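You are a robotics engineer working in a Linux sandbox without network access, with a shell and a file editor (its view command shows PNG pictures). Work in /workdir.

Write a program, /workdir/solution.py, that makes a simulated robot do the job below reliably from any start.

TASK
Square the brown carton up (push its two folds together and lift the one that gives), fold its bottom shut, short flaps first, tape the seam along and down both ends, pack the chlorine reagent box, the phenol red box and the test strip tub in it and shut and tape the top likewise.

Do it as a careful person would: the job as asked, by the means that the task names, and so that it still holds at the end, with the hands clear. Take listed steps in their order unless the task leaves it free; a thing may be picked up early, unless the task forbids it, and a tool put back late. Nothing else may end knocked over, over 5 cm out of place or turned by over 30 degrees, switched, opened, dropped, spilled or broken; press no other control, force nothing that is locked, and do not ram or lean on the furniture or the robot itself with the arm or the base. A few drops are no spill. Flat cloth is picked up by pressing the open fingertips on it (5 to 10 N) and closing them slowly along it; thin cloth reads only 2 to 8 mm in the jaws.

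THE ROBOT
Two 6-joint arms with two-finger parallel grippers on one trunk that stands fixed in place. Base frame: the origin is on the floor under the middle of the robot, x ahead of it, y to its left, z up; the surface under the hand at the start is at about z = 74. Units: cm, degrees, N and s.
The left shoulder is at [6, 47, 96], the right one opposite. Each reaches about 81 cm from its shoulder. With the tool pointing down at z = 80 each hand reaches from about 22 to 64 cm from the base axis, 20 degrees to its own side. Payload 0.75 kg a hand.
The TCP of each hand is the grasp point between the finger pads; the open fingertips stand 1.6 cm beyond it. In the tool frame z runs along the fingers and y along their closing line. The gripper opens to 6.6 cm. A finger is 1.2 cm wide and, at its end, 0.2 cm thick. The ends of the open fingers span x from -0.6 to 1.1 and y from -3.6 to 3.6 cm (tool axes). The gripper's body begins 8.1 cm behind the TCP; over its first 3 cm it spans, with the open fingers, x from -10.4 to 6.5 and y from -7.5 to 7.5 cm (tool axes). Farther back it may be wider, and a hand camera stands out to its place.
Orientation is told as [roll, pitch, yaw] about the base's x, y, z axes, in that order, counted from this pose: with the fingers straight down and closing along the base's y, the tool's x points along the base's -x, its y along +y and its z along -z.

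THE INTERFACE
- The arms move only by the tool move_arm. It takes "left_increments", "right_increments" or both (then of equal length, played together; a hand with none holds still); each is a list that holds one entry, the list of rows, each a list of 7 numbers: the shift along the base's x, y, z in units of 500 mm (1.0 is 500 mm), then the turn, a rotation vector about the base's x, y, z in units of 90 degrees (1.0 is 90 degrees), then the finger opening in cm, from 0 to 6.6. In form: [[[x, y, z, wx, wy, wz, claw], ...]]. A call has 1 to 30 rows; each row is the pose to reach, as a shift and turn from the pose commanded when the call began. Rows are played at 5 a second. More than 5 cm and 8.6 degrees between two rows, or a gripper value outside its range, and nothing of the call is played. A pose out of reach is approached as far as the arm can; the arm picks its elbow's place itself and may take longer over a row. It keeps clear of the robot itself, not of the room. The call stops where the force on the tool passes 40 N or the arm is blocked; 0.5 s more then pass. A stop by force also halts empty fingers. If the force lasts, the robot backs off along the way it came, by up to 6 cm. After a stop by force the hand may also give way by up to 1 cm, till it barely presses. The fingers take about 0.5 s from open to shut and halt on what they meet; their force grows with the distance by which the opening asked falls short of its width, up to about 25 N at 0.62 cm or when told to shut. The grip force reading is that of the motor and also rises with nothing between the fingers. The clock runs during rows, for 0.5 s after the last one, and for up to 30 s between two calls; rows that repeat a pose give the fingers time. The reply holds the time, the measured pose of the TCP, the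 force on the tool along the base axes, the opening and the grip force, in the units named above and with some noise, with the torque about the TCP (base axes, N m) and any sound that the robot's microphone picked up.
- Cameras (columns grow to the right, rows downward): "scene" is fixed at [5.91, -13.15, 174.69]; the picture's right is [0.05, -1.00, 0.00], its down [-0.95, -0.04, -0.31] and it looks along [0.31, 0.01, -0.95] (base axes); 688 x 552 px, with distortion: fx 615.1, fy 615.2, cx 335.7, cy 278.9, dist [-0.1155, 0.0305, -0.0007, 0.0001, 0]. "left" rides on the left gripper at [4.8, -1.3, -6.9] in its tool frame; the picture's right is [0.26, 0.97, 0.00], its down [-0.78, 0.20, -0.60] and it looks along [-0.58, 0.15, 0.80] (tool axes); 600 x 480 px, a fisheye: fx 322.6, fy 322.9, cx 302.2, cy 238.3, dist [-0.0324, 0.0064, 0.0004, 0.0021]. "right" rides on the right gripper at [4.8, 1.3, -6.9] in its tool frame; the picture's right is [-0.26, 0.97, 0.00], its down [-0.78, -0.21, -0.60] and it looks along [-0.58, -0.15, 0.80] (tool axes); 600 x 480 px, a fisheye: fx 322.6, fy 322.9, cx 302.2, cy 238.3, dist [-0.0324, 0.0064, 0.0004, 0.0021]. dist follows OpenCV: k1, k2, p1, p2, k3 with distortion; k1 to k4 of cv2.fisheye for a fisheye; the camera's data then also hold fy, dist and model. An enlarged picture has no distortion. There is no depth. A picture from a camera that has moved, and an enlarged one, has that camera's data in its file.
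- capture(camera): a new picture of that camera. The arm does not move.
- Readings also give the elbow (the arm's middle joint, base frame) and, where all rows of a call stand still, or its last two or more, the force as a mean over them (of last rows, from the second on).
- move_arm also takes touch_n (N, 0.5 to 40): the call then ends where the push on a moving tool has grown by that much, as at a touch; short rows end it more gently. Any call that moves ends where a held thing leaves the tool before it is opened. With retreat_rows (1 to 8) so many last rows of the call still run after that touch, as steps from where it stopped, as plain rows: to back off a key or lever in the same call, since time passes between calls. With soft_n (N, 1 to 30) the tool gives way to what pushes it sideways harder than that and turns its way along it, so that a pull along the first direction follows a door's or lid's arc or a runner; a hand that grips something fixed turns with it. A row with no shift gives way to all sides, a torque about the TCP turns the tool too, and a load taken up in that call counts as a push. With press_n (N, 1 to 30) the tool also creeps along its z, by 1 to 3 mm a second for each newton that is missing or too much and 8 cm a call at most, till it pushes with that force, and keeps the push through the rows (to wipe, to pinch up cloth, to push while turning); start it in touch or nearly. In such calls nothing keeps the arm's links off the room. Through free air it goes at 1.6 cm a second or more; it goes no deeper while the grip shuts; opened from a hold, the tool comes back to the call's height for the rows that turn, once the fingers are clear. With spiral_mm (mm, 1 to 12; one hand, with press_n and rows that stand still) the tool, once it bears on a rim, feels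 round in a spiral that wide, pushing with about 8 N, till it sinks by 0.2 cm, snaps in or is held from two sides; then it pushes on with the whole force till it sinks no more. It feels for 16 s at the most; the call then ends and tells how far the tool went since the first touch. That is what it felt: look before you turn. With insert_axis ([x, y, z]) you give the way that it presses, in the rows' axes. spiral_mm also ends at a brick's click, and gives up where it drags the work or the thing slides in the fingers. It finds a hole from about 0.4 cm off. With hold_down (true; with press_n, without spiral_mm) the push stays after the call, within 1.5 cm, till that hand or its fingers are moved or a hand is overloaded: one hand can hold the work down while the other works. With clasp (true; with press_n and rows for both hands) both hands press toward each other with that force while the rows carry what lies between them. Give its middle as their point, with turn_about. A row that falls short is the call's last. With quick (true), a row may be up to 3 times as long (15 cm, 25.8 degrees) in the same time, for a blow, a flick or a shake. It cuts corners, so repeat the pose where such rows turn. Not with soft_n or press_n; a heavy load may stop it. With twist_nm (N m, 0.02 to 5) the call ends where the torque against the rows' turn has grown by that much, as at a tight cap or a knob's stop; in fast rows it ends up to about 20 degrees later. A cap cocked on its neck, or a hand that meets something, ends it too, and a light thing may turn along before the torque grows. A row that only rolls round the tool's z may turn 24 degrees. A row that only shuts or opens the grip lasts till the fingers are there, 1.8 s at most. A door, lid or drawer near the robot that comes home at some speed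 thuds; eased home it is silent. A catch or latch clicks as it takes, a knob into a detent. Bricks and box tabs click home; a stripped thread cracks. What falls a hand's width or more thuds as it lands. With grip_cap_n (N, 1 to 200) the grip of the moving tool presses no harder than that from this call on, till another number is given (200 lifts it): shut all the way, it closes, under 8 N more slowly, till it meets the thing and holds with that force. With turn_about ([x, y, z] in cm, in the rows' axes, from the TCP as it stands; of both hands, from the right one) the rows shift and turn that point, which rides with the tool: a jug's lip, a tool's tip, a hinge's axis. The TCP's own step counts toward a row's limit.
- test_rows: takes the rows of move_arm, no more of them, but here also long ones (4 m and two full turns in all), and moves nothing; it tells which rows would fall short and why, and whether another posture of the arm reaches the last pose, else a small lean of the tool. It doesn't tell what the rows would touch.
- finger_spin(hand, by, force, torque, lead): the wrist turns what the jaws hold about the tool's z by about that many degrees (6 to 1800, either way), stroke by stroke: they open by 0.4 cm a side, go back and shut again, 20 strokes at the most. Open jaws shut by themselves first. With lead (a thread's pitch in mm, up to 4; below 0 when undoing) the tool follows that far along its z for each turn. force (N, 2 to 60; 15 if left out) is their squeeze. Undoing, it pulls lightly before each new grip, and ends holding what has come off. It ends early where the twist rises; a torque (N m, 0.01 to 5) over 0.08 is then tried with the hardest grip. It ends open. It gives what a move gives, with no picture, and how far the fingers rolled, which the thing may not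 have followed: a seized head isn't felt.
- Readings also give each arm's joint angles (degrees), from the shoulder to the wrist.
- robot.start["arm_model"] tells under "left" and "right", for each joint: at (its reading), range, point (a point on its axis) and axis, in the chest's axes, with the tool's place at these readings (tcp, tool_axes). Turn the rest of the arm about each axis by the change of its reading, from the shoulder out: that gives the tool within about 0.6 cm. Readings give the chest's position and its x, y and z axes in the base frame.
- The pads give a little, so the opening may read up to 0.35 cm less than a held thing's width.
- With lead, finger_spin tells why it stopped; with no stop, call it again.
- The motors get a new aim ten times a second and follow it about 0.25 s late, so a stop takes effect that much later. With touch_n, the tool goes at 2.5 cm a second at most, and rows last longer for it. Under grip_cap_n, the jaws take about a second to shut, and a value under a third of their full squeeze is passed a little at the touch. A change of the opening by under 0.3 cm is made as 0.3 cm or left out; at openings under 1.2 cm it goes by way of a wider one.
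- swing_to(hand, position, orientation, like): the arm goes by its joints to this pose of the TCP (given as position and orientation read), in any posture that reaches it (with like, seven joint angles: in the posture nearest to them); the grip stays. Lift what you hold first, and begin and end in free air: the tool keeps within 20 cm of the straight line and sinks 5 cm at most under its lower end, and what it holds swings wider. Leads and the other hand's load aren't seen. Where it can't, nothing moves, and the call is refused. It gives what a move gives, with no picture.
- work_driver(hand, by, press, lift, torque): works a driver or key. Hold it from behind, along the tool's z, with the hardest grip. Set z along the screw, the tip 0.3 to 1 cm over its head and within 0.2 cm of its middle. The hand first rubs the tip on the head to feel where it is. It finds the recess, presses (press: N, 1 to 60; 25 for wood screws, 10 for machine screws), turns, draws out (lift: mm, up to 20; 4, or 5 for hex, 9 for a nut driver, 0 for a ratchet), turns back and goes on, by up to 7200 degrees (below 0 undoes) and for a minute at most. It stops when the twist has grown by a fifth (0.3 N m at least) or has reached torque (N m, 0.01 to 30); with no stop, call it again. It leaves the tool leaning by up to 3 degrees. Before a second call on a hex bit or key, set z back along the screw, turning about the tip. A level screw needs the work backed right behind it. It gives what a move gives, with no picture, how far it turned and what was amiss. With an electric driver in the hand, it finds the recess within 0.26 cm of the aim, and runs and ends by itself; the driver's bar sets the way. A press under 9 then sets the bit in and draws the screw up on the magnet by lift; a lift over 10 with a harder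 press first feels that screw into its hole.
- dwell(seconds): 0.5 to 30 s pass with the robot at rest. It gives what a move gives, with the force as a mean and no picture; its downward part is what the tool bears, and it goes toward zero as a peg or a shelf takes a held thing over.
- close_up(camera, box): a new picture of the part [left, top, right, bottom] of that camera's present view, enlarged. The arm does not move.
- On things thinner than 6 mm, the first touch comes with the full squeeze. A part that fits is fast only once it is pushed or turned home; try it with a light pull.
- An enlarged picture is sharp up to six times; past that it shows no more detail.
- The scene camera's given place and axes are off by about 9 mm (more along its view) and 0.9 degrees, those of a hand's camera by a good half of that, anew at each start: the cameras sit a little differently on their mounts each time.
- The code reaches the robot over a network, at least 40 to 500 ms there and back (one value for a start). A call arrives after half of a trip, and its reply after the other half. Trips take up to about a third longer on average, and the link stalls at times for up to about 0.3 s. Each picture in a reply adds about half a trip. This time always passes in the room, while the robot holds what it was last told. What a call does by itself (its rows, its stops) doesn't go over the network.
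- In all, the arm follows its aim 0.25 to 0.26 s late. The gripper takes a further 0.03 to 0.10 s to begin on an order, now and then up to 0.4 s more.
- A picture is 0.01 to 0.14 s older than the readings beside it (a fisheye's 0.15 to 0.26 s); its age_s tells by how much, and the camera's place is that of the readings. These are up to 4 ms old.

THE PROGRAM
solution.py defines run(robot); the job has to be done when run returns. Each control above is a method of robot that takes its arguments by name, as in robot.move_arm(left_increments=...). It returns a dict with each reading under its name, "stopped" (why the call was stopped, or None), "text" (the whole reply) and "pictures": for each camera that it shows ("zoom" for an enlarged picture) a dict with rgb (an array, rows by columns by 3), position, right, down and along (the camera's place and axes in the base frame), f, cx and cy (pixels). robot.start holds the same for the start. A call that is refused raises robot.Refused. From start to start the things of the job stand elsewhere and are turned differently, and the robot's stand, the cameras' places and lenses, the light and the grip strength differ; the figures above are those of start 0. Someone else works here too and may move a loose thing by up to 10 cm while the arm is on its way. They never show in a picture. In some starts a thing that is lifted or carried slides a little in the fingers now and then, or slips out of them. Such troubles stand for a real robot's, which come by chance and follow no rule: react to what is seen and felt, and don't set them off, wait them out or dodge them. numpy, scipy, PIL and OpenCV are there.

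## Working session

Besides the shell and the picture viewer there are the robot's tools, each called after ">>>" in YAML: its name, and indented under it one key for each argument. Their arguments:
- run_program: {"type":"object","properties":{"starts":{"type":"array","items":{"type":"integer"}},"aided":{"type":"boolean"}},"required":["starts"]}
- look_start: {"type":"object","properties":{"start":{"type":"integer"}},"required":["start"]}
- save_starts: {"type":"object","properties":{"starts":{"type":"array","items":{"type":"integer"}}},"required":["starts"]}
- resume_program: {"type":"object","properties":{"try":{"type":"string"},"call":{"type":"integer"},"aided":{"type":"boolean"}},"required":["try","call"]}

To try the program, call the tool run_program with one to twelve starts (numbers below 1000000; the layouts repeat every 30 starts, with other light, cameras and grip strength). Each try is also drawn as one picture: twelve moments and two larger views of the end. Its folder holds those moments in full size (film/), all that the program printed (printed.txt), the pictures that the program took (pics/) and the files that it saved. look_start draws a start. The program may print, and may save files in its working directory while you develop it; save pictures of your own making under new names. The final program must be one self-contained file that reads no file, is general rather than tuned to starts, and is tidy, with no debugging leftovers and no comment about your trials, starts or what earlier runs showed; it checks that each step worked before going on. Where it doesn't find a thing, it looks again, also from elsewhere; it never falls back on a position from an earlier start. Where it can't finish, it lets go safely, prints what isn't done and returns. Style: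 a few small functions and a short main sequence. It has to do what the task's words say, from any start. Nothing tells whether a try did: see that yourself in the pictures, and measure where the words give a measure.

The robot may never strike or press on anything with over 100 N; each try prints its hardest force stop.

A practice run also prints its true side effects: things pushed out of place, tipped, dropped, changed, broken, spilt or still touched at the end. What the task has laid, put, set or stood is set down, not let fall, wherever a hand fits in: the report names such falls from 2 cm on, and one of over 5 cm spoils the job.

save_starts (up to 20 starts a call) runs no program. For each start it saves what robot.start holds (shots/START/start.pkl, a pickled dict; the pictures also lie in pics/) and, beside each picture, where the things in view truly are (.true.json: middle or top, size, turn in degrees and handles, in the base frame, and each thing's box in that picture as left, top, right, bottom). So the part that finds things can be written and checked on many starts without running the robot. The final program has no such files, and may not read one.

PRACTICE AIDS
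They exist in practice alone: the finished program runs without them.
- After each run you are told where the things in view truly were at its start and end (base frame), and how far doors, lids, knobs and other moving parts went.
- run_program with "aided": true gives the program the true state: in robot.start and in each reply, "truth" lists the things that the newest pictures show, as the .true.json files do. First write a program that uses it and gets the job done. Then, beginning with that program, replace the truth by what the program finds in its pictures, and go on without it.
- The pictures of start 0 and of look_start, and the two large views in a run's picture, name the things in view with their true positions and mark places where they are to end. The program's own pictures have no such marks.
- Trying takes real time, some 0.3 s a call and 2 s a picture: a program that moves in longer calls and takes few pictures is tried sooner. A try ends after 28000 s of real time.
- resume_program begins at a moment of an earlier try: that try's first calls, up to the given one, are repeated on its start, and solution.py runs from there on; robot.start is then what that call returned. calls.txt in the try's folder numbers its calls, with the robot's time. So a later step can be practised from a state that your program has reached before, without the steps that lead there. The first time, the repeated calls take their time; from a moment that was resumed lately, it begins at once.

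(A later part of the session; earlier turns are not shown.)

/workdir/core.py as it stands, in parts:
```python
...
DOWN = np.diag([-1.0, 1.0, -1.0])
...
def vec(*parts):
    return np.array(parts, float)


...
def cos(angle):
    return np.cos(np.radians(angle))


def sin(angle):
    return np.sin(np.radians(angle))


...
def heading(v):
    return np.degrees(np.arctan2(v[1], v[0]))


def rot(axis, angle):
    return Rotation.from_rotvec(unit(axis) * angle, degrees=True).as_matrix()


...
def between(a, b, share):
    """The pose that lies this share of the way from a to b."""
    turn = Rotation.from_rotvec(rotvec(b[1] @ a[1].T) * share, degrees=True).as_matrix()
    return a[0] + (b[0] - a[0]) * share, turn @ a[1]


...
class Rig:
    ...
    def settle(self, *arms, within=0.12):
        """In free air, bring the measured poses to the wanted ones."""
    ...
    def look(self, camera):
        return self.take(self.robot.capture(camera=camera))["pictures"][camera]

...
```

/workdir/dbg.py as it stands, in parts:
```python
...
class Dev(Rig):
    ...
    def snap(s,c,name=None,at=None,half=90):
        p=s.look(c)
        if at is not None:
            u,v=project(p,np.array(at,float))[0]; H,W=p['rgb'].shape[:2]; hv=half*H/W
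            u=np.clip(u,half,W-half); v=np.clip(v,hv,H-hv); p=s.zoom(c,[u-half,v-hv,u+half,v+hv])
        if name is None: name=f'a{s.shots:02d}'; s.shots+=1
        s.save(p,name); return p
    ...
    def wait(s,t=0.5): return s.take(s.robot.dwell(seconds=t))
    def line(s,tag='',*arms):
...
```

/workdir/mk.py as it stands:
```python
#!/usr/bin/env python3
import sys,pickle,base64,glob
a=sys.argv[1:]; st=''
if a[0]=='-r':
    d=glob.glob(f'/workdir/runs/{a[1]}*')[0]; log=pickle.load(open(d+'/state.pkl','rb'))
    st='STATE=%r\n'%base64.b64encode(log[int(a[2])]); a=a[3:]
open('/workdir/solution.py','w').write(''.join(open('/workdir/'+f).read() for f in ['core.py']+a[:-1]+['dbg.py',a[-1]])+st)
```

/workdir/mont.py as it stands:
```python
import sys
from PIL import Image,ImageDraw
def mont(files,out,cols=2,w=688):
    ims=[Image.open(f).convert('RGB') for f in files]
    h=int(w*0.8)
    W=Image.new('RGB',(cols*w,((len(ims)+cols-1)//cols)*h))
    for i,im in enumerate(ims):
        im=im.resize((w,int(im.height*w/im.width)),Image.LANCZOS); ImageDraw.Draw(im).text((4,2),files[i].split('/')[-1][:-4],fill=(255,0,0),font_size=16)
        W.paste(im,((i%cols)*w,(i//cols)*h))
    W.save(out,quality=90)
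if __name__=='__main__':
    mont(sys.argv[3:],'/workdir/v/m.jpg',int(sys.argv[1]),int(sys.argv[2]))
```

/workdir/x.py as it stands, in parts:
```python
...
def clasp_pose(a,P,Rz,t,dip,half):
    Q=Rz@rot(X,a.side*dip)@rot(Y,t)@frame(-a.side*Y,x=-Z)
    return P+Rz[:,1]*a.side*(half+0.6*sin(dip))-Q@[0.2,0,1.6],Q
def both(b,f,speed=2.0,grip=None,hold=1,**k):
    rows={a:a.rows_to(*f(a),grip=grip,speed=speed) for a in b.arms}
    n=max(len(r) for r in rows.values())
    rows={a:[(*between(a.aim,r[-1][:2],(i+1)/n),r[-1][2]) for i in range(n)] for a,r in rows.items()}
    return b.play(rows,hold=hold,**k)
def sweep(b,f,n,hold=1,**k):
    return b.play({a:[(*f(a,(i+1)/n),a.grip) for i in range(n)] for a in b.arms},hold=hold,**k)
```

>>> resume_program:
  try: "030_start12"
  call: 128
  aided: true

```text
start 12: the program ran to its end; ended at 207 s after 16 calls; force stops 0; side effects: test carton right is still touched; test carton left is still touched; picture: runs/032_start12/film.png
truly, at the start (base frame, cm): brown carton middle [36.0, -4.1, 74.2], turned -78.0 degrees; chlorine reagent box middle [42.6, 20.5, 75.7], turned -34.0 degrees; brown carton inside top [31.6, -5.0, 81.8], turned -78.0 degrees; phenol red box middle [31.6, 26.9, 75.5], turned 141.0 degrees; test strip tub middle [55.7, 16.3, 76.2], turned -112.0 degrees; brown carton left bottom flap middle [26.9, -2.5, 74.8], turned to 0.0 degrees (shut 90.0, open 0.0); brown carton left top flap middle [43.5, 1.1, 74.8], turned to 0.0 degrees (shut 90.0, open 0.0); brown carton front bottom flap middle [27.3, -6.0, 74.2], turned to 0.0 degrees (shut 90.0, open 0.0); brown carton left wall middle [35.2, -0.7, 74.8], turned to 2.0 degrees (shut 90.0, open 0.0); brown carton back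 bottom flap middle [30.5, -20.6, 75.1], turned to 0.0 degrees (shut 90.0, open 0.0); brown carton back wall middle [39.2, -18.7, 75.1], turned to 178.0 degrees (shut 90.0, open 0.0); brown carton front top flap middle [44.7, -2.2, 74.2], turned to 0.0 degrees (shut 90.0, open 0.0); brown carton back top flap middle [47.9, -16.8, 75.1], turned to 0.0 degrees (shut 90.0, open 0.0)
truly, at the end (base frame, cm): brown carton middle [46.2, 0.2, 79.4], turned -98.0 degrees; chlorine reagent box middle [42.4, 31.6, 75.7], turned 0.0 degrees; brown carton inside top [42.3, 4.4, 86.1], turned -98.0 degrees; phenol red box middle [31.6, 26.9, 75.5], turned 141.0 degrees; brown carton right wall middle [44.5, -12.2, 91.7], turned to 40.2 degrees (shut 90.0, open 0.0); brown carton left wall middle [47.2, 7.3, 81.4], turned to 40.2 degrees (shut 90.0, open 0.0); brown carton right bottom flap middle [36.1, -11.0, 91.7], turned to 0.6 degrees (shut 90.0, open 0.0); brown carton back wall middle [45.5, -5.0, 93.7], turned to 139.8 degrees (shut 90.0, open 0.0); brown carton right top flap middle [52.9, -13.3, 91.7], turned to -0.0 degrees (shut 90.0, open 0.0); brown carton left top flap middle [55.6, 6.2, 81.4], turned to 0.1 degrees (shut 90.0, open 0.0); brown carton left bottom flap middle [38.7, 8.4, 81.4], turned to 0.5 degrees (shut 90.0, open 0.0); brown carton back bottom flap middle [36.7, -3.8, 93.7], turned to -0.1 degrees (shut 90.0, open 0.0); brown carton back top flap middle [54.3, -6.2, 93.7], turned to 0.0 degrees (shut 90.0, open 0.0); brown carton front top flap middle [55.0, -1.0, 79.4], turned to 0.0 degrees (shut 90.0, open 0.0); brown carton front bottom flap middle [37.4, 1.4, 79.4], turned to 0.6 degrees (shut 90.0, open 0.0); leaflet middle [71.4, -14.1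, 87.3], turned -91.0 degrees
truly, parts that move: brown carton left bottom flap turns from 90 (shut) to 0 (open) degrees: 0 at the start, 0 to 0.5 on the way, 0.5 at the end; brown carton left top flap turns from 90 (shut) to 0 (open) degrees: 0 at the start, 0 to 0.1 on the way, 0.1 at the end; brown carton front bottom flap turns from 90 (shut) to 0 (open) degrees: 0 at the start, 0 to 0.6 on the way, 0.6 at the end; brown carton left wall turns from 90 (shut) to 0 (open) degrees: 2 at the start, 2 to 91.3 on the way, 40.2 at the end; brown carton back bottom flap turns from 90 (shut) to 0 (open) degrees: 0 at the start, -0.1 to 0 on the way, -0.1 at the end; brown carton back wall turns from 90 (shut) to 0 (open) degrees: 178 at the start, 88.7 to 178 on the way, 139.8 at the end; brown carton front top flap turns from 90 (shut) to 0 (open) degrees: 0 at the start, 0 to 0 on the way, 0 at the end; brown carton back top flap turns from 90 (shut) to 0 (open) degrees: 0 at the start, 0 to 0 on the way, 0 at the end
1.13 -0.07] F[6 -3 -6] w5.02 C[45.8, -3.5, 74.2] y-95 t0 W=91
    [('right wall', [44.8, -14.5, 81.9]), ('left wall', [46.8, 7.7, 81.9]), ('back wall', [45.8, -3.3, 89.5])]
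[134] up L[47.9 9.3 86.8] e[0.82 1.26 -0.48] F[8 2 -6] w4.98 R[45.4 -17 87.2] e[0.85 -1.11 0 ] F[7 -2 -6] w5.02 C[45.8, -3.5, 74.2] y-95 t0 W=91
    [('right wall', [44.8, -14.6, 81.9]), ('left wall', [46.8, 7.7, 81.9]), ('back wall', [45.8, -3.3, 89.5])]
[135] in L[48.8 9.3 85.6] e[1.74 2.41 -0.69] F[-8 13 4] w4.98 R[46 -16.9 86.1] e[1.47 -2.27 -0.13] F[-6 -13 4] w5.02 C[46.1, -3.1, 74.2] y-95 t0 W=89
    [('right wall', [45.1, -14.4, 81.9]), ('left wall', [47.0, 7.9, 81.9]), ('back wall', [46.1, -3.4, 89.5])]
[136] up L[47 7.2 86.5] e[-0.05 0.28 -0.4 ] F[8 -4 -6] w4.98 R[44.6 -15 86.8] e[0.02 -0.3 -0.14] F[5 0 -7] w5.02 C[45.9, -0.7, 78.1] y-98 t21 W=50
    [('right wall', [44.3, -13.3, 89.4]), ('left wall', [47.0, 7.3, 81.5]), ('back wall', [45.3, -5.3, 92.7])]
[137] up L[46.9 7.1 87.1] e[-0.2 0.19 -0.5 ] F[6 -2 -6] w4.98 R[44.6 -14.9 87.6] e[0.05 -0.25 -0.07] F[4 0 -8] w5.02 C[46.0, -0.6, 78.3] y-97 t22 W=49
    [('right wall', [44.4, -13.2, 89.7]), ('left wall', [47.0, 7.4, 81.5]), ('back wall', [45.4, -5.2, 92.8])]
[138] up L[46.9 7 88 ] e[-0.15 0.17 -0.31] F[10 -4 -6] w4.98 R[44.6 -14.9 88.4] e[0.05 -0.24 0.03] F[5 1 -7] w5.02 C[46.2, -0.4, 78.3] y-96 t22 W=49
    [('right wall', [44.8, -13.0, 89.7]), ('left wall', [47.1, 7.6, 81.5]), ('back wall', [45.7, -4.9, 92.9])]
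[139] in L[47.2 6.1 86.8] e[0.1 0.46 -0.49] F[-7 6 4] w4.98 R[44.7 -13.9 87.5] e[0.2 -0.41 0.19] F[-7 -6 3] w5.02 C[46.3, 0.0, 79.0] y-97 t26 W=40
    [('right wall', [44.8, -13.0, 90.8]), ('left wall', [47.1, 7.0, 81.2]), ('back wall', [45.6, -5.9, 93.0])]
[140] up L[47.2 6.1 87.5] e[0.19 0.4 -0.54] F[10 -4 -6] w4.98 R[44.8 -13.7 88.1] e[0.22 -0.27 0.09] F[8 2 -8] w5.02 C[46.2, 0.1, 79.2] y-98 t27 W=40
    [('right wall', [44.5, -12.6, 91.3]), ('left wall', [47.1, 7.1, 81.3]), ('back wall', [45.4, -5.5, 93.3])]
[141] up L[47.1 6 88.2] e[0 0.32 -0.51] F[9 -4 -6] w4.98 R[44.8 -13.7 88.8] e[0.22 -0.25 0.08] F[8 2 -7] w5.02 C[46.2, 0.2, 79.3] y-98 t28 W=40
    [('right wall', [44.5, -12.4, 91.5]), ('left wall', [47.1, 7.2, 81.3]), ('back wall', [45.5, -5.3, 93.5])]
[142] up L[47.1 5.9 88.9] e[0 0.27 -0.54] F[8 -4 -5] w4.98 R[44.6 -13.8 89.5] e[0.08 -0.28 0.05] F[6 1 -6] w5.02 C[46.2, 0.2, 79.4] y-98 t28 W=40
    [('right wall', [44.5, -12.2, 91.7]), ('left wall', [47.2, 7.3, 81.4]), ('back wall', [45.5, -5.0, 93.7])]
```

```bash
cd /workdir; head -12 runs/032_start12/printed.txt | cut -c1-170; python3 mont.py 2 600 runs/032_start12/a00.png runs/032_start12/a01.png
```

```text
[130] up L[48 9.3 85 ] e[0.94 1.23 -0.22] F[12 1 -7] w4.98 R[45.3 -17 85 ] e[0.79 -1.16 -0.22] F[5 -4 -7] w5.02 C[45.8, -3.6, 74.2] y-95 t0 W=91
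    [('right wall', [44.8, -14.6, 81.9]), ('left wall', [46.8, 7.7, 81.9]), ('back wall', [45.8, -3.3, 89.5])]
[131] up L[48 9.3 85.5] e[0.93 1.25 -0.25] F[11 0 -7] w4.98 R[45.4 -17 85.6] e[0.85 -1.15 -0.14] F[5 -4 -6] w5.02 C[45.8, -3.5, 74.2] y-95 t0 W=91
    [('right wall', [44.8, -14.6, 81.9]), ('left wall', [46.8, 7.7, 81.9]), ('back wall', [45.8, -3.3, 89.5])]
[132] up L[47.9 9.4 86 ] e[0.83 1.28 -0.23] F[6 2 -5] w4.98 R[45.4 -17 86.1] e[0.88 -1.14 -0.18] F[6 -4 -7] w5.02 C[45.8, -3.5, 74.2] y-95 t0 W=91
    [('right wall', [44.8, -14.6, 81.9]), ('left wall', [46.8, 7.7, 81.9]), ('back wall', [45.8, -3.3, 89.5])]
[133] up L[47.9 9.3 86.3] e[0.81 1.27 -0.45] F[8 1 -7] w4.98 R[45.4 -17 86.7] e[0.85 -1.13 -0.07] F[6 -3 -6] w5.02 C[45.8, -3.5, 74.2] y-95 t0 W=91
    [('right wall', [44.8, -14.5, 81.9]), ('left wall', [46.8, 7.7, 81.9]), ('back wall', [45.8, -3.3, 89.5])]
[134] up L[47.9 9.3 86.8] e[0.82 1.26 -0.48] F[8 2 -6] w4.98 R[45.4 -17 87.2] e[0.85 -1.11 0 ] F[7 -2 -6] w5.02 C[45.8, -3.5, 74.2] y-95 t0 W=91
    [('right wall', [44.8, -14.6, 81.9]), ('left wall', [46.8, 7.7, 81.9]), ('back wall', [45.8, -3.3, 89.5])]
[135] in L[48.8 9.3 85.6] e[1.74 2.41 -0.69] F[-8 13 4] w4.98 R[46 -16.9 86.1] e[1.47 -2.27 -0.13] F[-6 -13 4] w5.02 C[46.1, -3.1, 74.2] y-95 t0 W=89
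    [('right wall', [45.1, -14.4, 81.9]), ('left wall', [47.0, 7.9, 81.9]), ('back wall', [46.1, -3.4, 89.5])]
```

View /workdir/v/m.jpg

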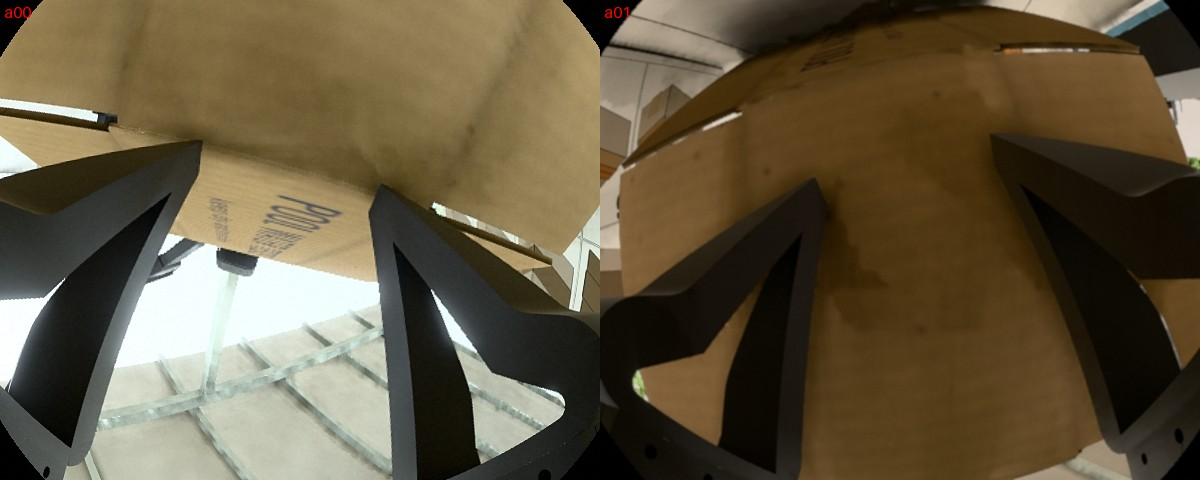

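```bash
cd /workdir; cat > e27.py <<'E'
def zs(b):
    return ' '.join(f"{t['name'][13]}{t['centre'][2]}" for t in b.truth if t['name'].endswith('wall'))
def main(b,L,R):
    b.look('scene')
    C,Rz=vec(45.8,-3.9,74),rot(Z,-6); w,u,_=Rz.T
    P=C+Z*9.5
    for dip,g in [(0,5),(0,0),(10,5),(-8,5)]:
        both(b,lambda a:clasp_pose(a,P,Rz,0,dip,13),grip=g); b.settle(L,R)
        both(b,lambda a:clasp_pose(a,P,Rz,0,dip,10.6),speed=1); b.line(f'dip{dip} g{g}',L,R)
        both(b,lambda a:clasp_pose(a,P+Z*2,Rz,0,dip,10.6),speed=0.5); b.line('up '+zs(b),L,R)
        both(b,lambda a:clasp_pose(a,P,Rz,0,dip,10.6),speed=0.5)
        both(b,lambda a:clasp_pose(a,P,Rz,0,dip,13))
E
./mk.py -r 030 124 x.py e27.py
```

```text
(no output)
```

>>> resume_program:
  try: "030_start12"
  call: 124
  aided: true

```text
start 12: the program ran to its end; ended at 226 s after 31 calls; force stops 0; side effects: none; picture: runs/033_start12/film.png
truly, at the start (base frame, cm): brown carton middle [36.0, -4.1, 74.2], turned -78.0 degrees; chlorine reagent box middle [42.6, 20.5, 75.7], turned -34.0 degrees; brown carton inside top [31.6, -5.0, 81.8], turned -78.0 degrees; phenol red box middle [31.6, 26.9, 75.5], turned 141.0 degrees; test strip tub middle [55.7, 16.3, 76.2], turned -112.0 degrees; brown carton left bottom flap middle [26.9, -2.5, 74.8], turned to 0.0 degrees (shut 90.0, open 0.0); brown carton left top flap middle [43.5, 1.1, 74.8], turned to 0.0 degrees (shut 90.0, open 0.0); brown carton front bottom flap middle [27.3, -6.0, 74.2], turned to 0.0 degrees (shut 90.0, open 0.0); brown carton left wall middle [35.2, -0.7, 74.8], turned to 2.0 degrees (shut 90.0, open 0.0); brown carton back bottom flap middle [30.5, -20.6, 75.1], turned to 0.0 degrees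 (shut 90.0, open 0.0); brown carton back wall middle [39.2, -18.7, 75.1], turned to 178.0 degrees (shut 90.0, open 0.0); brown carton front top flap middle [44.7, -2.2, 74.2], turned to 0.0 degrees (shut 90.0, open 0.0); brown carton back top flap middle [47.9, -16.8, 75.1], turned to 0.0 degrees (shut 90.0, open 0.0)
truly, at the end (base frame, cm): brown carton middle [48.2, -2.1, 74.2], turned -97.0 degrees; chlorine reagent box middle [42.4, 31.6, 75.7], turned 0.0 degrees; phenol red box middle [31.6, 26.9, 75.5], turned 141.0 degrees; test strip tub middle [56.2, 17.9, 76.2], turned -106.0 degrees; brown carton left wall middle [49.5, 7.9, 81.8], turned to 81.7 degrees (shut 90.0, open 0.0); brown carton right wall middle [46.7, -14.3, 81.8], turned to 81.7 degrees (shut 90.0, open 0.0); brown carton right bottom flap middle [38.3, -13.2, 81.8], turned to 0.6 degrees (shut 90.0, open 0.0); brown carton left bottom flap middle [41.1, 8.9, 81.8], turned to 0.5 degrees (shut 90.0, open 0.0); brown carton left top flap middle [57.9, 6.9, 81.8], turned to 0.1 degrees (shut 90.0, open 0.0); brown carton right top flap middle [55.2, -15.3, 81.7], turned to -0.0 degrees (shut 90.0, open 0.0); brown carton back wall middle [48.0, -4.3, 89.4], turned to 98.3 degrees (shut 90.0, open 0.0); brown carton back bottom flap middle [39.2, -3.2, 89.4], turned to -0.1 degrees (shut 90.0, open 0.0); brown carton front bottom flap middle [39.4, -1.0, 74.2], turned to 0.6 degrees (shut 90.0, open 0.0); brown carton back top flap middle [56.8, -5.4, 89.4], turned to 0.0 degrees (shut 90.0, open 0.0); brown carton front top flap middle [57.1, -3.2, 74.2], turned to 0.2 degrees (shut 90.0, open 0.0); leaflet middle [71.4, -14.1, 87.3], turned -91.0 degrees
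truly, parts that move: brown carton left bottom flap turns from 90 (shut) to 0 (open) degrees: 0 at the start, 0 to 0.5 on the way, 0.5 at the end; brown carton left top flap turns from 90 (shut) to 0 (open) degrees: 0 at the start, 0 to 0.1 on the way, 0.1 at the end; brown carton front bottom flap turns from 90 (shut) to 0 (open) degrees: 0 at the start, 0 to 0.6 on the way, 0.6 at the end; brown carton left wall turns from 90 (shut) to 0 (open) degrees: 2 at the start, 2 to 92.5 on the way, 81.7 at the end; brown carton back bottom flap turns from 90 (shut) to 0 (open) degrees: 0 at the start, -0.1 to 0 on the way, -0.1 at the end; brown carton back wall turns from 90 (shut) to 0 (open) degrees: 178 at the start, 87.5 to 178 on the way, 98.3 at the end; brown carton front top flap turns from 90 (shut) to 0 (open) degrees: 0 at the start, 0 to 0.2 on the way, 0.2 at the end; brown carton back top flap turns from 90 (shut) to 0 (open) degrees: 0 at the start, 0 to 0 on the way, 0 at the end
[130] dip0 g5 L[47.9 9.2 83.6] e[0.78 0.92 -0.07] F[-8 9 6] w4.98 R[45.2 -17 83.8] e[0.65 -0.98 0.08] F[-6 -8 7] w5.0 W=92
[131] up r83.8 l83.6 b91.4 L[48 9.2 85.4] e[0.92 0.98 -0.3 ] F[10 0 -8] w4.98 R[45.3 -16.9 85.8] e[0.82 -0.89 0.11] F[6 -3 -8] w5.02 W=89
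[137] dip0 g0 L[48 9.2 83.6] e[0.87 0.94 -0.08] F[-8 8 5] w0.0 R[45 -16.8 83.7] e[0.45 -0.79 -0.04] F[-7 -7 5] w0.0 W=88
[138] up r83.8 l83.6 b91.4 L[48 9.3 85.3] e[0.95 1.05 -0.37] F[10 -0 -8] w0.0 R[45.1 -16.7 85.7] e[0.56 -0.67 -0.01] F[4 -3 -9] w0.0 W=88
[144] dip10 g5 L[47.6 9.1 83.8] e[0.56 0.86 -0.14] F[-8 10 6] w5.0 R[45.2 -17.1 83.9] e[0.68 -1.06 -0.09] F[-5 -7 5] w5.02 W=85
[145] up l83.5 r83.8 b91.2 L[47.7 9.2 85.5] e[0.62 0.93 -0.5 ] F[9 1 -8] w4.98 R[45.3 -17 85.9] e[0.77 -0.96 -0.08] F[8 -3 -8] w5.02 W=82
[152] dip-8 g5 L[47.8 9.2 83.2] e[0.71 1.03 -0.23] F[-7 8 6] w4.98 R[45.3 -17 83.4] e[0.74 -1.01 -0.04] F[-6 -7 4] w5.02 W=82
[153] up l83.6 r83.8 b91.3 L[47.8 9.2 85.1] e[0.77 1.07 -0.39] F[10 1 -10] w4.98 R[45.5 -16.9 85.6] e[0.97 -0.95 0.08] F[6 -2 -10] w5.02 W=82
```

```bash
cd /workdir; cat > e26.py <<'E'
def main(b,L,R):
    b.look('scene')
    C,Rz=vec(45.8,-3.9,74),rot(Z,-6); w,u,_=Rz.T
    P=C+Z*10; h=10.5; d=5
    both(b,lambda a:clasp_pose(a,P,Rz,0,d,13)); b.settle(L,R)
    both(b,lambda a:clasp_pose(a,P,Rz,0,d,h),speed=1); b.line(f'h{h}',L,R)
    both(b,lambda a:clasp_pose(a,P+Z*9.5,Rz,0,d,h),speed=1.5); b.line('up',L,R)
    M0=C+Z*17.35; M1=vec(40,0,74+17); R1=np.eye(3)
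    def f(a,s):
        M,Q=between((M0,Rz),(M1,R1),s)
        return clasp_pose(a,M+Q@rot(Y,90*s)@[0,0,2.15],Q,90*s,d,h) if 0 else clasp_pose(a,M+Q@rot(Y,90*s)@[0,0,2.15],Q,90*s,d*(1-s),h)
    sweep(b,f,20); b.line('turned',L,R); b.snap('scene')
    for z in [14,12.6,12.2]:
        both(b,lambda a:clasp_pose(a,vec(42.15,0,74+z),R1,90,0,h),speed=1); b.line(f'z{z}',L,R)
    both(b,lambda a:clasp_pose(a,vec(42.15,0,74+z),R1,90,0,15),speed=1); b.line('free',L,R); b.snap('scene')
    for t in b.truth: print(t['name'],t.get('centre'),t.get('pivot'),t.get('axis'))
E
./mk.py -r 030 124 x.py e26.py
```

```text
(no output)
```

>>> resume_program:
  try: "030_start12"
  call: 124
  aided: true

```text
start 12: the program ran to its end; ended at 202 s after 12 calls; force stops 0; side effects: none; picture: runs/034_start12/film.png
truly, at the start (base frame, cm): brown carton middle [36.0, -4.1, 74.2], turned -78.0 degrees; chlorine reagent box middle [42.6, 20.5, 75.7], turned -34.0 degrees; brown carton inside top [31.6, -5.0, 81.8], turned -78.0 degrees; phenol red box middle [31.6, 26.9, 75.5], turned 141.0 degrees; test strip tub middle [55.7, 16.3, 76.2], turned -112.0 degrees; brown carton left bottom flap middle [26.9, -2.5, 74.8], turned to 0.0 degrees (shut 90.0, open 0.0); brown carton left top flap middle [43.5, 1.1, 74.8], turned to 0.0 degrees (shut 90.0, open 0.0); brown carton front bottom flap middle [27.3, -6.0, 74.2], turned to 0.0 degrees (shut 90.0, open 0.0); brown carton left wall middle [35.2, -0.7, 74.8], turned to 2.0 degrees (shut 90.0, open 0.0); brown carton back bottom flap middle [30.5, -20.6, 75.1], turned to 0.0 degrees (shut 90.0, open 0.0); brown carton back wall middle [39.2, -18.7, 75.1], turned to 178.0 degrees (shut 90.0, open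 0.0); brown carton front top flap middle [44.7, -2.2, 74.2], turned to 0.0 degrees (shut 90.0, open 0.0); brown carton back top flap middle [47.9, -16.8, 75.1], turned to 0.0 degrees (shut 90.0, open 0.0)
truly, at the end (base frame, cm): brown carton middle [32.6, 1.3, 86.6], turned -91.0 degrees; chlorine reagent box middle [42.4, 31.6, 75.7], turned 0.0 degrees; brown carton inside top [40.3, 1.2, 91.1], turned -91.0 degrees; phenol red box middle [31.6, 26.9, 75.5], turned 141.0 degrees; test strip tub middle [56.2, 17.9, 76.2], turned -106.0 degrees; brown carton left wall middle [40.5, 11.9, 86.6], turned to 86.5 degrees (shut 90.0, open 0.0); brown carton right wall middle [40.0, -10.5, 86.6], turned to 86.5 degrees (shut 90.0, open 0.0); brown carton right bottom flap middle [40.0, -10.4, 95.1], turned to 0.6 degrees (shut 90.0, open 0.0); brown carton left top flap middle [40.5, 11.9, 78.2], turned to 0.1 degrees (shut 90.0, open 0.0); brown carton left bottom flap middle [40.5, 11.9, 95.1], turned to 0.5 degrees (shut 90.0, open 0.0); brown carton right top flap middle [40.0, -10.5, 78.2], turned to -0.0 degrees (shut 90.0, open 0.0); brown carton back wall middle [47.9, 0.1, 86.6], turned to 93.5 degrees (shut 90.0, open 0.0); brown carton back bottom flap middle [47.9, 0.1, 95.5], turned to -0.1 degrees (shut 90.0, open 0.0); brown carton back top flap middle [47.9, 0.1, 77.8], turned to 0.2 degrees (shut 90.0, open 0.0); brown carton front top flap middle [32.6, 1.3, 77.8], turned to 0.5 degrees (shut 90.0, open 0.0); brown carton front bottom flap middle [32.6, 1.3, 95.5], turned to 0.6 degrees (shut 90.0, open 0.0)
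truly, parts that move: brown carton left bottom flap turns from 90 (shut) to 0 (open) degrees: 0 at the start, 0 to 0.5 on the way, 0.5 at the end; brown carton left top flap turns from 90 (shut) to 0 (open) degrees: 0 at the start, 0 to 0.1 on the way, 0.1 at the end; brown carton front bottom flap turns from 90 (shut) to 0 (open) degrees: 0 at the start, 0 to 0.6 on the way, 0.6 at the end; brown carton left wall turns from 90 (shut) to 0 (open) degrees: 2 at the start, 2 to 92.5 on the way, 86.5 at the end; brown carton back bottom flap turns from 90 (shut) to 0 (open) degrees: 0 at the start, -0.1 to 0 on the way, -0.1 at the end; brown carton back wall turns from 90 (shut) to 0 (open) degrees: 178 at the start, 87.5 to 178 on the way, 93.5 at the end; brown carton front top flap turns from 90 (shut) to 0 (open) degrees: 0 at the start, 0 to 0.5 on the way, 0.5 at the end; brown carton back top flap turns from 90 (shut) to 0 (open) degrees: 0 at the start, 0 to 0.2 on the way, 0.2 at the end
[128] h10.5 L[47.9 9.2 84.1] e[0.81 1.08 -0.27] F[-9 9 6] w4.98 R[45.2 -17 84.4] e[0.72 -1.03 0.07] F[-6 -8 5] w5.02 C[46.6, -3.7, 74.2] y-96 t0 W=92
[129] up L[47.9 9.3 93.1] e[0.87 1.17 -0.72] F[11 -0 -8] w4.98 R[45.5 -16.9 94.2] e[0.96 -0.92 0.39] F[6 -4 -6] w5.02 C[46.9, -3.0, 83.4] y-95 t2 W=86
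[130] turned L[43 13.3 89.8] e[0.62 1.18 -1.17] F[9 4 -10] w5.02 R[43.9 -13.3 91.8] e[1.55 -1.2 0.77] F[-6 -9 5] w5.04 C[33.0, 1.0, 90.7] y-90 t88 W=86
[132] z14 L[43 13.4 86.9] e[0.68 1.29 -1.13] F[-6 8 3] w5.02 R[43.7 -13.2 88.8] e[1.38 -1.15 0.76] F[-5 -9 5] w5.04 C[33.0, 1.2, 87.7] y-90 t87 W=86
[133] z12.6 L[43 13.4 85.5] e[0.69 1.3 -1.1 ] F[-5 9 3] w5.0 R[43.7 -13.2 87.6] e[1.36 -1.06 0.96] F[-5 -9 8] w5.05 C[32.9, 1.4, 86.9] y-91 t90 W=86
[134] z12.2 L[43.2 13.4 85.3] e[0.88 1.33 -0.89] F[-6 8 6] w4.98 R[43.7 -13.1 87.2] e[1.33 -1 1.01] F[-4 -7 8] w4.96 C[33.1, 1.4, 86.8] y-92 t90 W=87
[135] free L[42.1 16.6 85.4] e[-0.21 -0.02 -0.76] F[7 -3 -8] w4.98 R[42.6 -16.4 86.9] e[0.22 0.2 0.71] F[6 2 -9] w5.02 C[32.6, 1.3, 86.6] y-91 t90 W=86
brown carton [32.6, 1.3, 86.6] None None
chlorine reagent box [42.4, 31.6, 75.7] None None
brown carton inside None None None
phenol red box [31.6, 26.9, 75.5] None None
test strip tub [56.2, 17.9, 76.2] None None
brown carton left wall [40.5, 11.9, 86.6] [47.9, 11.1, 86.6] [0.0, 0.0, 1.0]
brown carton right wall [40.0, -10.5, 86.6] [32.6, -9.7, 86.6] [0.0, 0.0, 1.0]
brown carton right bottom flap [40.0, -10.4, 95.1] [40.0, -10.5, 91.3] [-1.0, 0.08, 0.0]
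brown carton left top flap [40.5, 11.9, 78.2] [40.5, 11.9, 82.0] [-1.0, 0.08, 0.0]
brown carton left bottom flap [40.5, 11.9, 95.1] [40.5, 11.9, 91.3] [1.0, -0.08, 0.0]
brown carton right top flap [40.0, -10.5, 78.2] [40.0, -10.5, 82.0] [1.0, -0.08, 0.0]
brown carton back wall [47.9, 0.1, 86.6] [47.5, -10.9, 86.6] [0.0, 0.0, 1.0]
brown carton back bottom flap [47.9, 0.1, 95.5] [47.9, 0.1, 91.7] [-0.02, -1.0, 0.0]
brown carton back top flap [47.9, 0.1, 77.8] [47.9, 0.1, 81.6] [0.02, 1.0, 0.0]
brown carton front top flap [32.6, 1.3, 77.8] [32.6, 1.3, 81.6] [-0.02, -1.0, 0.0]
brown carton front bottom flap [32.6, 1.3, 95.5] [32.6, 1.3, 91.7] [0.02, 1.0, 0.0]
```

```bash
cd /workdir; cat >> x.py <<'E'
def stand(b):
    """centre on the table and axes of the standing carton"""
    l,r=b.known['brown carton left wall']['centre'],b.known['brown carton right wall']['centre']
    l,r=np.array(l),np.array(r); M=(l+r)/2; M[2]=74; d=l-r
    if d[1]<0: d=-d
    return M,rot(Z,heading(d)-90)
E
cat > e28.py <<'E'
def main(b,L,R):
    b.look('scene')
    M,Rz=stand(b); w,u,_=Rz.T; print(M,heading(w))
    def pose(a,t,r=4,out=0):
        Q=Rz@rot(X,-a.side*10)@rot(Z,a.side*45)@DOWN
        return M+u*a.side*(11.2+out-r*sin(t)+0.4*cos(t))+Z*(17.3+r*cos(t)+0.3*sin(t))-Q@[0.2,0,1.6],Q
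    both(b,lambda a:(a.aim[0]+Z*12+u*a.side*4,a.aim[1]),speed=3)
    both(b,lambda a:pose(a,0,10,9),speed=3,grip=0); print(L.q,R.q)
    both(b,lambda a:pose(a,0,4,2.5),speed=3); b.settle(L,R); b.line('',L,R); b.look('scene')
    for t in [0,15,30,45,60,75,90,105,120,135,145]:
        both(b,lambda a:pose(a,t),speed=1); b.line(f't{t}',L,R)
    b.snap('scene')
    both(b,lambda a:pose(a,80),speed=1); b.line('back',L,R)
    both(b,lambda a:pose(a,10,12,6),speed=3); b.snap('scene'); b.line('free')
E
./mk.py -r 034 136 x.py e28.py
```

```text
(no output)
```

>>> resume_program:
  try: "034_start12"
  call: 136
  aided: true

```text
start 12: the program ran to its end; ended at 234 s after 23 calls; force stops 0; side effects: none; picture: runs/035_start12/film.png
truly, at the start (base frame, cm): brown carton middle [36.0, -4.1, 74.2], turned -78.0 degrees; chlorine reagent box middle [42.6, 20.5, 75.7], turned -34.0 degrees; brown carton inside top [31.6, -5.0, 81.8], turned -78.0 degrees; phenol red box middle [31.6, 26.9, 75.5], turned 141.0 degrees; test strip tub middle [55.7, 16.3, 76.2], turned -112.0 degrees; brown carton left bottom flap middle [26.9, -2.5, 74.8], turned to 0.0 degrees (shut 90.0, open 0.0); brown carton left top flap middle [43.5, 1.1, 74.8], turned to 0.0 degrees (shut 90.0, open 0.0); brown carton front bottom flap middle [27.3, -6.0, 74.2], turned to 0.0 degrees (shut 90.0, open 0.0); brown carton left wall middle [35.2, -0.7, 74.8], turned to 2.0 degrees (shut 90.0, open 0.0); brown carton back bottom flap middle [30.5, -20.6, 75.1], turned to 0.0 degrees (shut 90.0, open 0.0); brown carton back wall middle [39.2, -18.7, 75.1], turned to 178.0 degrees (shut 90.0, open 0.0); brown carton front top flap middle [44.7, -2.2, 74.2], turned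 to 0.0 degrees (shut 90.0, open 0.0); brown carton back top flap middle [47.9, -16.8, 75.1], turned to 0.0 degrees (shut 90.0, open 0.0)
truly, at the end (base frame, cm): brown carton middle [32.6, 2.0, 86.6], turned -93.0 degrees; chlorine reagent box middle [42.4, 31.6, 75.7], turned 0.0 degrees; brown carton inside top [40.3, 1.6, 91.1], turned -93.0 degrees; phenol red box middle [31.6, 26.9, 75.5], turned 141.0 degrees; test strip tub middle [56.2, 17.9, 76.2], turned -106.0 degrees; brown carton left bottom flap middle [40.5, 8.7, 92.0], turned to 79.8 degrees (shut 90.0, open 0.0); brown carton right bottom flap middle [40.1, -6.3, 92.8], turned to 67.9 degrees (shut 90.0, open 0.0); brown carton left wall middle [40.8, 12.5, 86.6], turned to 87.4 degrees (shut 90.0, open 0.0); brown carton front bottom flap middle [32.6, 2.0, 95.5], turned to -0.9 degrees (shut 90.0, open 0.0); brown carton right wall middle [39.8, -9.9, 86.6], turned to 87.4 degrees (shut 90.0, open 0.0); brown carton back bottom flap middle [48.0, 0.6, 95.5], turned to -0.6 degrees (shut 90.0, open 0.0); brown carton back wall middle [47.9, 0.6, 86.6], turned to 92.6 degrees (shut 90.0, open 0.0); brown carton left top flap middle [40.8, 12.5, 78.2], turned to 0.1 degrees (shut 90.0, open 0.0); brown carton right top flap middle [39.8, -9.9, 78.2], turned to -0.0 degrees (shut 90.0, open 0.0); brown carton front top flap middle [32.7, 2.0, 77.8], turned to 1.2 degrees (shut 90.0, open 0.0); brown carton back top flap middle [47.9, 0.6, 77.8], turned to 0.1 degrees (shut 90.0, open 0.0)
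truly, parts that move: brown carton left bottom flap turns from 90 (shut) to 0 (open) degrees: 0 at the start, 0 to 142.2 on the way, 79.8 at the end; brown carton left top flap turns from 90 (shut) to 0 (open) degrees: 0 at the start, 0 to 0.1 on the way, 0.1 at the end; brown carton front bottom flap turns from 90 (shut) to 0 (open) degrees: 0 at the start, -0.9 to 0.6 on the way, -0.9 at the end; brown carton left wall turns from 90 (shut) to 0 (open) degrees: 2 at the start, 2 to 92.5 on the way, 87.4 at the end; brown carton back bottom flap turns from 90 (shut) to 0 (open) degrees: 0 at the start, -0.6 to 0 on the way, -0.6 at the end; brown carton back wall turns from 90 (shut) to 0 (open) degrees: 178 at the start, 87.5 to 178 on the way, 92.6 at the end; brown carton front top flap turns from 90 (shut) to 0 (open) degrees: 0 at the start, -0.6 to 5.9 on the way, 1.2 at the end; brown carton back top flap turns from 90 (shut) to 0 (open) degrees: 0 at the start, -0.9 to 5.3 on the way, 0.1 at the end
[40.25  0.7  74.  ] -1.2787113070498037
[32.  10.1 85.3  9.  79.6 75.3] [34.9  9.8 82.2  7.5 80.9 80.7]
[143] L[40.7 15.2 96.8] e[-0.02 0.02 -0.02] F[-7 6 -2] w0.0 R[40.2 -13.8 97 ] e[0.11 0.06 0.13] F[-6 -5 -2] w0.0 C[32.6, 1.3, 86.6] y-91 t90 W=86
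[145] t0 L[40.6 13 96.7] e[-0.01 0.24 -0.19] F[-8 7 -2] w0.0 R[40.5 -11.4 97.2] e[0.39 -0.12 0.33] F[-7 -9 -2] w0.0 C[32.7, 1.5, 86.7] y-91 t90 W=86 lb=5 rb=5
[146] t15 L[40.8 12.2 96.5] e[0.18 0.53 -0.26] F[-9 11 -1] w0.0 R[40.8 -10.7 97.2] e[0.68 -0.41 0.38] F[-8 -11 -4] w0.0 C[32.8, 1.6, 86.8] y-91 t91 W=86 lb=11 rb=10
[147] t30 L[41 11.6 96.3] e[0.42 0.95 -0.21] F[-7 12 1] w0.0 R[41.2 -10.1 97 ] e[1.03 -0.81 0.48] F[-7 -11 0] w0.0 C[33.2, 1.4, 86.6] y-90 t90 W=86 bt=4 lb=14 rb=16
[148] t45 L[41.5 11.3 95.7] e[0.91 1.53 -0.18] F[-7 13 4] w0.0 R[41.5 -9.3 96.6] e[1.33 -0.93 0.75] F[-7 -13 2] w0.0 C[33.4, 1.3, 86.6] y-90 t90 W=86 bt=5 lb=22 rb=28
[149] t60 L[41.6 10.6 95 ] e[1.05 1.52 -0.07] F[-7 14 6] w0.0 R[41.5 -8.4 96.1] e[1.29 -0.79 0.95] F[-6 -11 3] w0.0 C[33.4, 1.3, 86.6] y-90 t90 W=86 bt=5 lb=40 rb=43
[150] t75 L[41.5 9.8 94.3] e[0.96 1.3 0.12] F[-5 10 6] w0.0 R[41.5 -7.8 95.3] e[1.27 -0.6 1.09] F[-4 -9 4] w0.0 C[33.3, 1.3, 86.6] y-90 t90 W=87 bt=4 fb=-1 lb=62 rb=58
[151] t90 L[41.4 9.4 93.4] e[0.82 1.09 0.25] F[0 4 14] w0.0 R[41.2 -7.4 94.3] e[1 -0.43 1.12] F[4 -0 7] w0.0 C[33.1, 1.2, 86.6] y-91 t90 W=87 bt=2 fb=-1 ft=2 lb=83 rb=74
[152] t105 L[41.1 8.9 92.4] e[0.58 0.57 0.24] F[4 -1 11] w0.0 R[40.9 -7.2 93.3] e[0.72 -0.25 1.2 ] F[1 -1 9] w0.0 C[32.9, 1.1, 86.6] y-91 t90 W=88 fb=-1 ft=4 lb=112 rb=89
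[153] t120 L[40 8.2 90.9] e[-0.53 -0.44 -0.19] F[1 -4 7] w0.0 R[40.8 -7.3 92.4] e[0.57 -0.02 1.24] F[2 0 10] w0.0 C[32.7, 1.1, 86.6] y-91 t90 W=88 fb=-1 ft=5 lb=128 rb=107
[154] t135 L[39.9 8.6 90.4] e[-0.69 -0.6 0.12] F[8 -11 4] w0.0 R[40.6 -7.4 91.9] e[0.4 0.44 1.71] F[10 10 4] w0.0 C[32.6, 1.1, 86.6] y-91 t90 W=88 bt=-1 fb=-1 ft=6 lb=138 rb=114
[155] t145 L[39.9 8.8 90.2] e[-0.7 -0.87 0.42] F[8 -12 6] w0.0 R[40.4 -7.7 91.4] e[0.16 0.64 1.61] F[9 11 4] w0.0 C[32.5, 1.1, 86.6] y-91 t90 W=89 bt=-1 fb=-1 ft=6 lb=142 rb=127
[157] back L[40.3 8.6 93.2] e[-0.27 0.19 -0.64] F[0 -1 -4] w0.0 R[40.5 -6.8 95.6] e[0.24 0.29 1.74] F[-3 -5 -4] w0.0 C[32.6, 2.0, 86.6] y-93 t90 W=87 fb=-1 ft=1 lb=90 rb=68
[159] free C[32.6, 2.0, 86.6] y-93 t90 W=87 fb=-1 ft=1 lb=80 rb=68
```

```bash
cd /workdir; cat > e29.py <<'E'
def main(b,L,R):
    b.look('scene')
    M,Rz=stand(b); w,u,_=Rz.T; print(M,heading(w))
    def pose(a,t,r=5,out=0,aside=0):
        Q=Rz@rot(Y,a.side*12)@rot(X,-a.side*33)@rot(Z,a.side*90)@DOWN
        return M+u*a.side*aside+w*a.side*(7.7+out-r*sin(t)+0.4*cos(t))+Z*(17.7+r*cos(t)+0.3*sin(t))-Q@[0.2,0,1.6],Q
    both(b,lambda a:pose(a,0,11,3,8),speed=3,grip=0); print(L.q,R.q)
    both(b,lambda a:pose(a,0,11,3),speed=3)
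    both(b,lambda a:pose(a,0,5,2),speed=3); b.settle(L,R); b.line('',L,R); b.look('scene')
    for t in [0,20,40,55,70,80,90,97,104]:
        both(b,lambda a:pose(a,t),speed=1); b.line(f't{t}',L,R)
    b.snap('scene'); b.wait(20); b.line('held')
    both(b,lambda a:pose(a,30,6),speed=1); b.line('back',L,R)
    both(b,lambda a:pose(a,10,12,0,14),speed=3); b.snap('scene',at=M+Z*17); b.line('free')
E
./mk.py -r 035 159 x.py e29.py
```

```text
(no output)
```

>>> resume_program:
  try: "035_start12"
  call: 159
  aided: true

```text
start 12: the program ran to its end; ended at 282 s after 23 calls; force stops 0; side effects: none; picture: runs/036_start12/film.png
truly, at the start (base frame, cm): brown carton middle [36.0, -4.1, 74.2], turned -78.0 degrees; chlorine reagent box middle [42.6, 20.5, 75.7], turned -34.0 degrees; brown carton inside top [31.6, -5.0, 81.8], turned -78.0 degrees; phenol red box middle [31.6, 26.9, 75.5], turned 141.0 degrees; test strip tub middle [55.7, 16.3, 76.2], turned -112.0 degrees; brown carton left bottom flap middle [26.9, -2.5, 74.8], turned to 0.0 degrees (shut 90.0, open 0.0); brown carton left top flap middle [43.5, 1.1, 74.8], turned to 0.0 degrees (shut 90.0, open 0.0); brown carton front bottom flap middle [27.3, -6.0, 74.2], turned to 0.0 degrees (shut 90.0, open 0.0); brown carton left wall middle [35.2, -0.7, 74.8], turned to 2.0 degrees (shut 90.0, open 0.0); brown carton back bottom flap middle [30.5, -20.6, 75.1], turned to 0.0 degrees (shut 90.0, open 0.0); brown carton back wall middle [39.2, -18.7, 75.1], turned to 178.0 degrees (shut 90.0, open 0.0); brown carton front top flap middle [44.7, -2.2, 74.2], turned to 0.0 degrees (shut 90.0, open 0.0); brown carton back top flap middle [47.9, -16.8, 75.1], turned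 to 0.0 degrees (shut 90.0, open 0.0)
truly, at the end (base frame, cm): brown carton middle [37.3, 1.2, 86.6], turned -89.0 degrees; chlorine reagent box middle [42.4, 31.6, 75.7], turned 0.0 degrees; brown carton inside top [44.9, 1.4, 91.1], turned -89.0 degrees; phenol red box middle [31.6, 26.9, 75.5], turned 141.0 degrees; test strip tub middle [56.2, 17.9, 76.2], turned -106.0 degrees; brown carton left bottom flap middle [44.9, 8.9, 92.0], turned to 79.7 degrees (shut 90.0, open 0.0); brown carton front bottom flap middle [37.4, 1.2, 95.5], turned to 1.5 degrees (shut 90.0, open 0.0); brown carton left wall middle [44.7, 12.7, 86.6], turned to 90.9 degrees (shut 90.0, open 0.0); brown carton back bottom flap middle [52.5, 1.7, 95.5], turned to 1.2 degrees (shut 90.0, open 0.0); brown carton right bottom flap middle [45.0, -6.2, 92.8], turned to 67.9 degrees (shut 90.0, open 0.0); brown carton right wall middle [45.1, -9.7, 86.6], turned to 90.9 degrees (shut 90.0, open 0.0); brown carton back wall middle [52.6, 1.7, 86.6], turned to 89.1 degrees (shut 90.0, open 0.0); brown carton left top flap middle [44.7, 12.7, 78.2], turned to 0.1 degrees (shut 90.0, open 0.0); brown carton right top flap middle [45.1, -9.7, 78.2], turned to -0.0 degrees (shut 90.0, open 0.0); brown carton back top flap middle [52.5, 1.7, 77.8], turned to 1.9 degrees (shut 90.0, open 0.0); brown carton front top flap middle [37.2, 1.2, 77.8], turned to -1.0 degrees (shut 90.0, open 0.0)
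truly, parts that move: brown carton left bottom flap turns from 90 (shut) to 0 (open) degrees: 0 at the start, 0 to 142.2 on the way, 79.7 at the end; brown carton left top flap turns from 90 (shut) to 0 (open) degrees: 0 at the start, 0 to 0.1 on the way, 0.1 at the end; brown carton front bottom flap turns from 90 (shut) to 0 (open) degrees: 0 at the start, -0.9 to 8.7 on the way, 1.5 at the end; brown carton left wall turns from 90 (shut) to 0 (open) degrees: 2 at the start, 2 to 90.9 on the way, 90.9 at the end; brown carton back bottom flap turns from 90 (shut) to 0 (open) degrees: 0 at the start, -1.3 to 10.7 on the way, 1.2 at the end; brown carton back wall turns from 90 (shut) to 0 (open) degrees: 178 at the start, 89.1 to 178 on the way, 89.1 at the end; brown carton front top flap turns from 90 (shut) to 0 (open) degrees: 0 at the start, -4.3 to 5.9 on the way, -1 at the end; brown carton back top flap turns from 90 (shut) to 0 (open) degrees: 0 at the start, -0.9 to 9.2 on the way, 1.9 at the end
[40.3  1.3 74. ] -2.55615007857827
[ 28.   48.3  27.6  34.7  96.8 126.4] [ 58.   -1.2 100.6   7.9  47.4 143.9]
[166] L[49.1 3 96.8] e[-1.62 1.11 -1.09] F[10 -7 14] w0.0 R[30.2 0.4 97.8] e[0.24 -0.27 -0.13] F[1 0 3] w0.0 C[35.0, 2.4, 88.8] y-94 t98 W=87 bb=-1 fb=-1 ft=1 lb=80 rb=68
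[168] t0 L[48.6 2.8 96.8] e[-0.1 0.79 -1.06] F[6 -4 1] w0.0 R[32.2 0.6 98.1] e[0.3 -0.06 0.23] F[-4 -8 -1] w0.0 C[34.9, 1.9, 88.4] y-93 t97 W=87 bb=-1 fb=-1 ft=1 lb=80 rb=68
[169] t20 L[46.7 2.4 96 ] e[-0.23 0.38 -1.71] F[18 -14 1] w0.0 R[34 0.6 98.1] e[0.31 0.07 0.4 ] F[-2 -4 1] w0.0 C[35.8, 2.1, 86.6] y-93 t90 W=87 bb=-1 ft=1 lb=80 rb=68
[170] t40 L[45.4 2.5 95.6] e[0.03 0.43 -1.29] F[16 -13 2] w0.0 R[35.3 0.6 97.5] e[0.11 0.1 0.6 ] F[-6 -7 0] w0.0 C[36.9, 1.8, 86.6] y-91 t90 W=88 bb=1 fb=2 ft=1 lb=80 rb=68
[171] t55 L[45 2.9 95.6] e[0.61 0.75 -0.45] F[15 -10 5] w0.0 R[35.8 0.9 96.6] e[-0.37 0.45 0.6 ] F[-8 -8 1] w0.0 C[36.9, 1.8, 86.6] y-90 t90 W=89 bb=4 fb=6 ft=1 lb=80 rb=68
[172] t70 L[44.9 3.1 95.5] e[1.13 0.91 0.57] F[15 -8 10] w0.0 R[36.1 1.2 95.9] e[-0.78 0.78 1.02] F[-7 -4 6] w0.0 C[37.0, 1.7, 86.6] y-90 t90 W=89 bb=6 fb=9 ft=1 lb=80 rb=68
[173] t80 L[44.9 3.1 95.4] e[1.43 0.94 1.35] F[15 -8 13] w0.0 R[36 1.3 95 ] e[-1.19 0.9 0.91] F[-5 1 9] w0.0 C[37.0, 1.7, 86.6] y-89 t90 W=89 bb=6 fb=8 ft=1 lb=80 rb=68
[174] t90 L[45.2 3.1 95.3] e[1.9 0.88 2.13] F[6 1 26] w0.0 R[36.1 1.2 93.9] e[-1.17 0.83 0.72] F[-4 2 8] w0.0 C[37.4, 1.5, 86.6] y-89 t90 W=90 bb=8 bt=3 fb=7 ft=-1 lb=80 rb=68
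[175] t97 L[45.5 3 95.2] e[2.19 0.83 2.65] F[11 -3 33] w0.0 R[36.4 1 93.4] e[-0.92 0.63 0.81] F[-5 -1 6] w0.0 C[37.9, 1.3, 86.6] y-89 t90 W=91 bb=10 bt=7 fb=4 ft=-2 lb=80 rb=68
[176] t104 L[45.8 3.1 95.2] e[2.43 0.86 3.16] F[13 -3 36] w0.0 R[36.7 1 93.4] e[-0.53 0.64 1.38] F[-2 2 12] w0.0 C[38.1, 1.3, 86.6] y-89 t90 W=91 bb=10 bt=9 fb=4 ft=-4 lb=80 rb=68
[178] held C[38.2, 1.3, 86.6] y-89 t90 W=91 bb=11 bt=9 fb=5 ft=-4 lb=80 rb=70
[179] back L[45.6 2.5 96.8] e[-0.04 0.37 -1.4 ] F[-13 9 -2] w0.0 R[35.2 0.5 98.7] e[0.24 -0.03 0.42] F[1 1 -5] w0.0 C[37.3, 1.2, 86.6] y-89 t90 W=91 bb=1 bt=2 fb=2 ft=-1 lb=80 rb=68
[182] free C[37.3, 1.2, 86.6] y-89 t90 W=91 bb=1 bt=2 fb=2 ft=-1 lb=80 rb=68
```

```bash
cd /workdir; cat > e28.py <<'E'
def main(b,L,R):
    b.look('scene')
    M,Rz=vec(40.25,0.7,74),rot(Z,-1.3); w,u,_=Rz.T
    def pose(a,d,h):
        Q=Rz@rot(X,-a.side*5)@rot(Z,a.side*45)@DOWN
        return M+u*a.side*(11.2-d)+Z*(17.3+h)-Q@[0.2,0,1.6],Q
    def rel(a):
        t=Rz.T@(a.p+a.R@[0.2,0,1.6]-M); d,h=11.2-a.side*t[1],t[2]-17.3
        return f' d{d:.1f} h{h:.1f} a{90-heading((d,h)):.0f}'
    for d,h in [(2.5,-4),(1.8,-4.8),(1,-5),(0.3,-5)]:
        both(b,lambda a:pose(a,d,h),speed=1); b.line(rel(L)+rel(R),L,R)
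    b.snap('scene')
    both(b,lambda a:pose(a,3.5,-3),speed=1); b.line('back',L,R)
    both(b,lambda a:pose(a,3,4),speed=2)
    both(b,lambda a:pose(a,-4,13),speed=3); b.snap('scene'); b.line('free')
E
./mk.py -r 035 155 x.py e28.py
```

```text
(no output)
```

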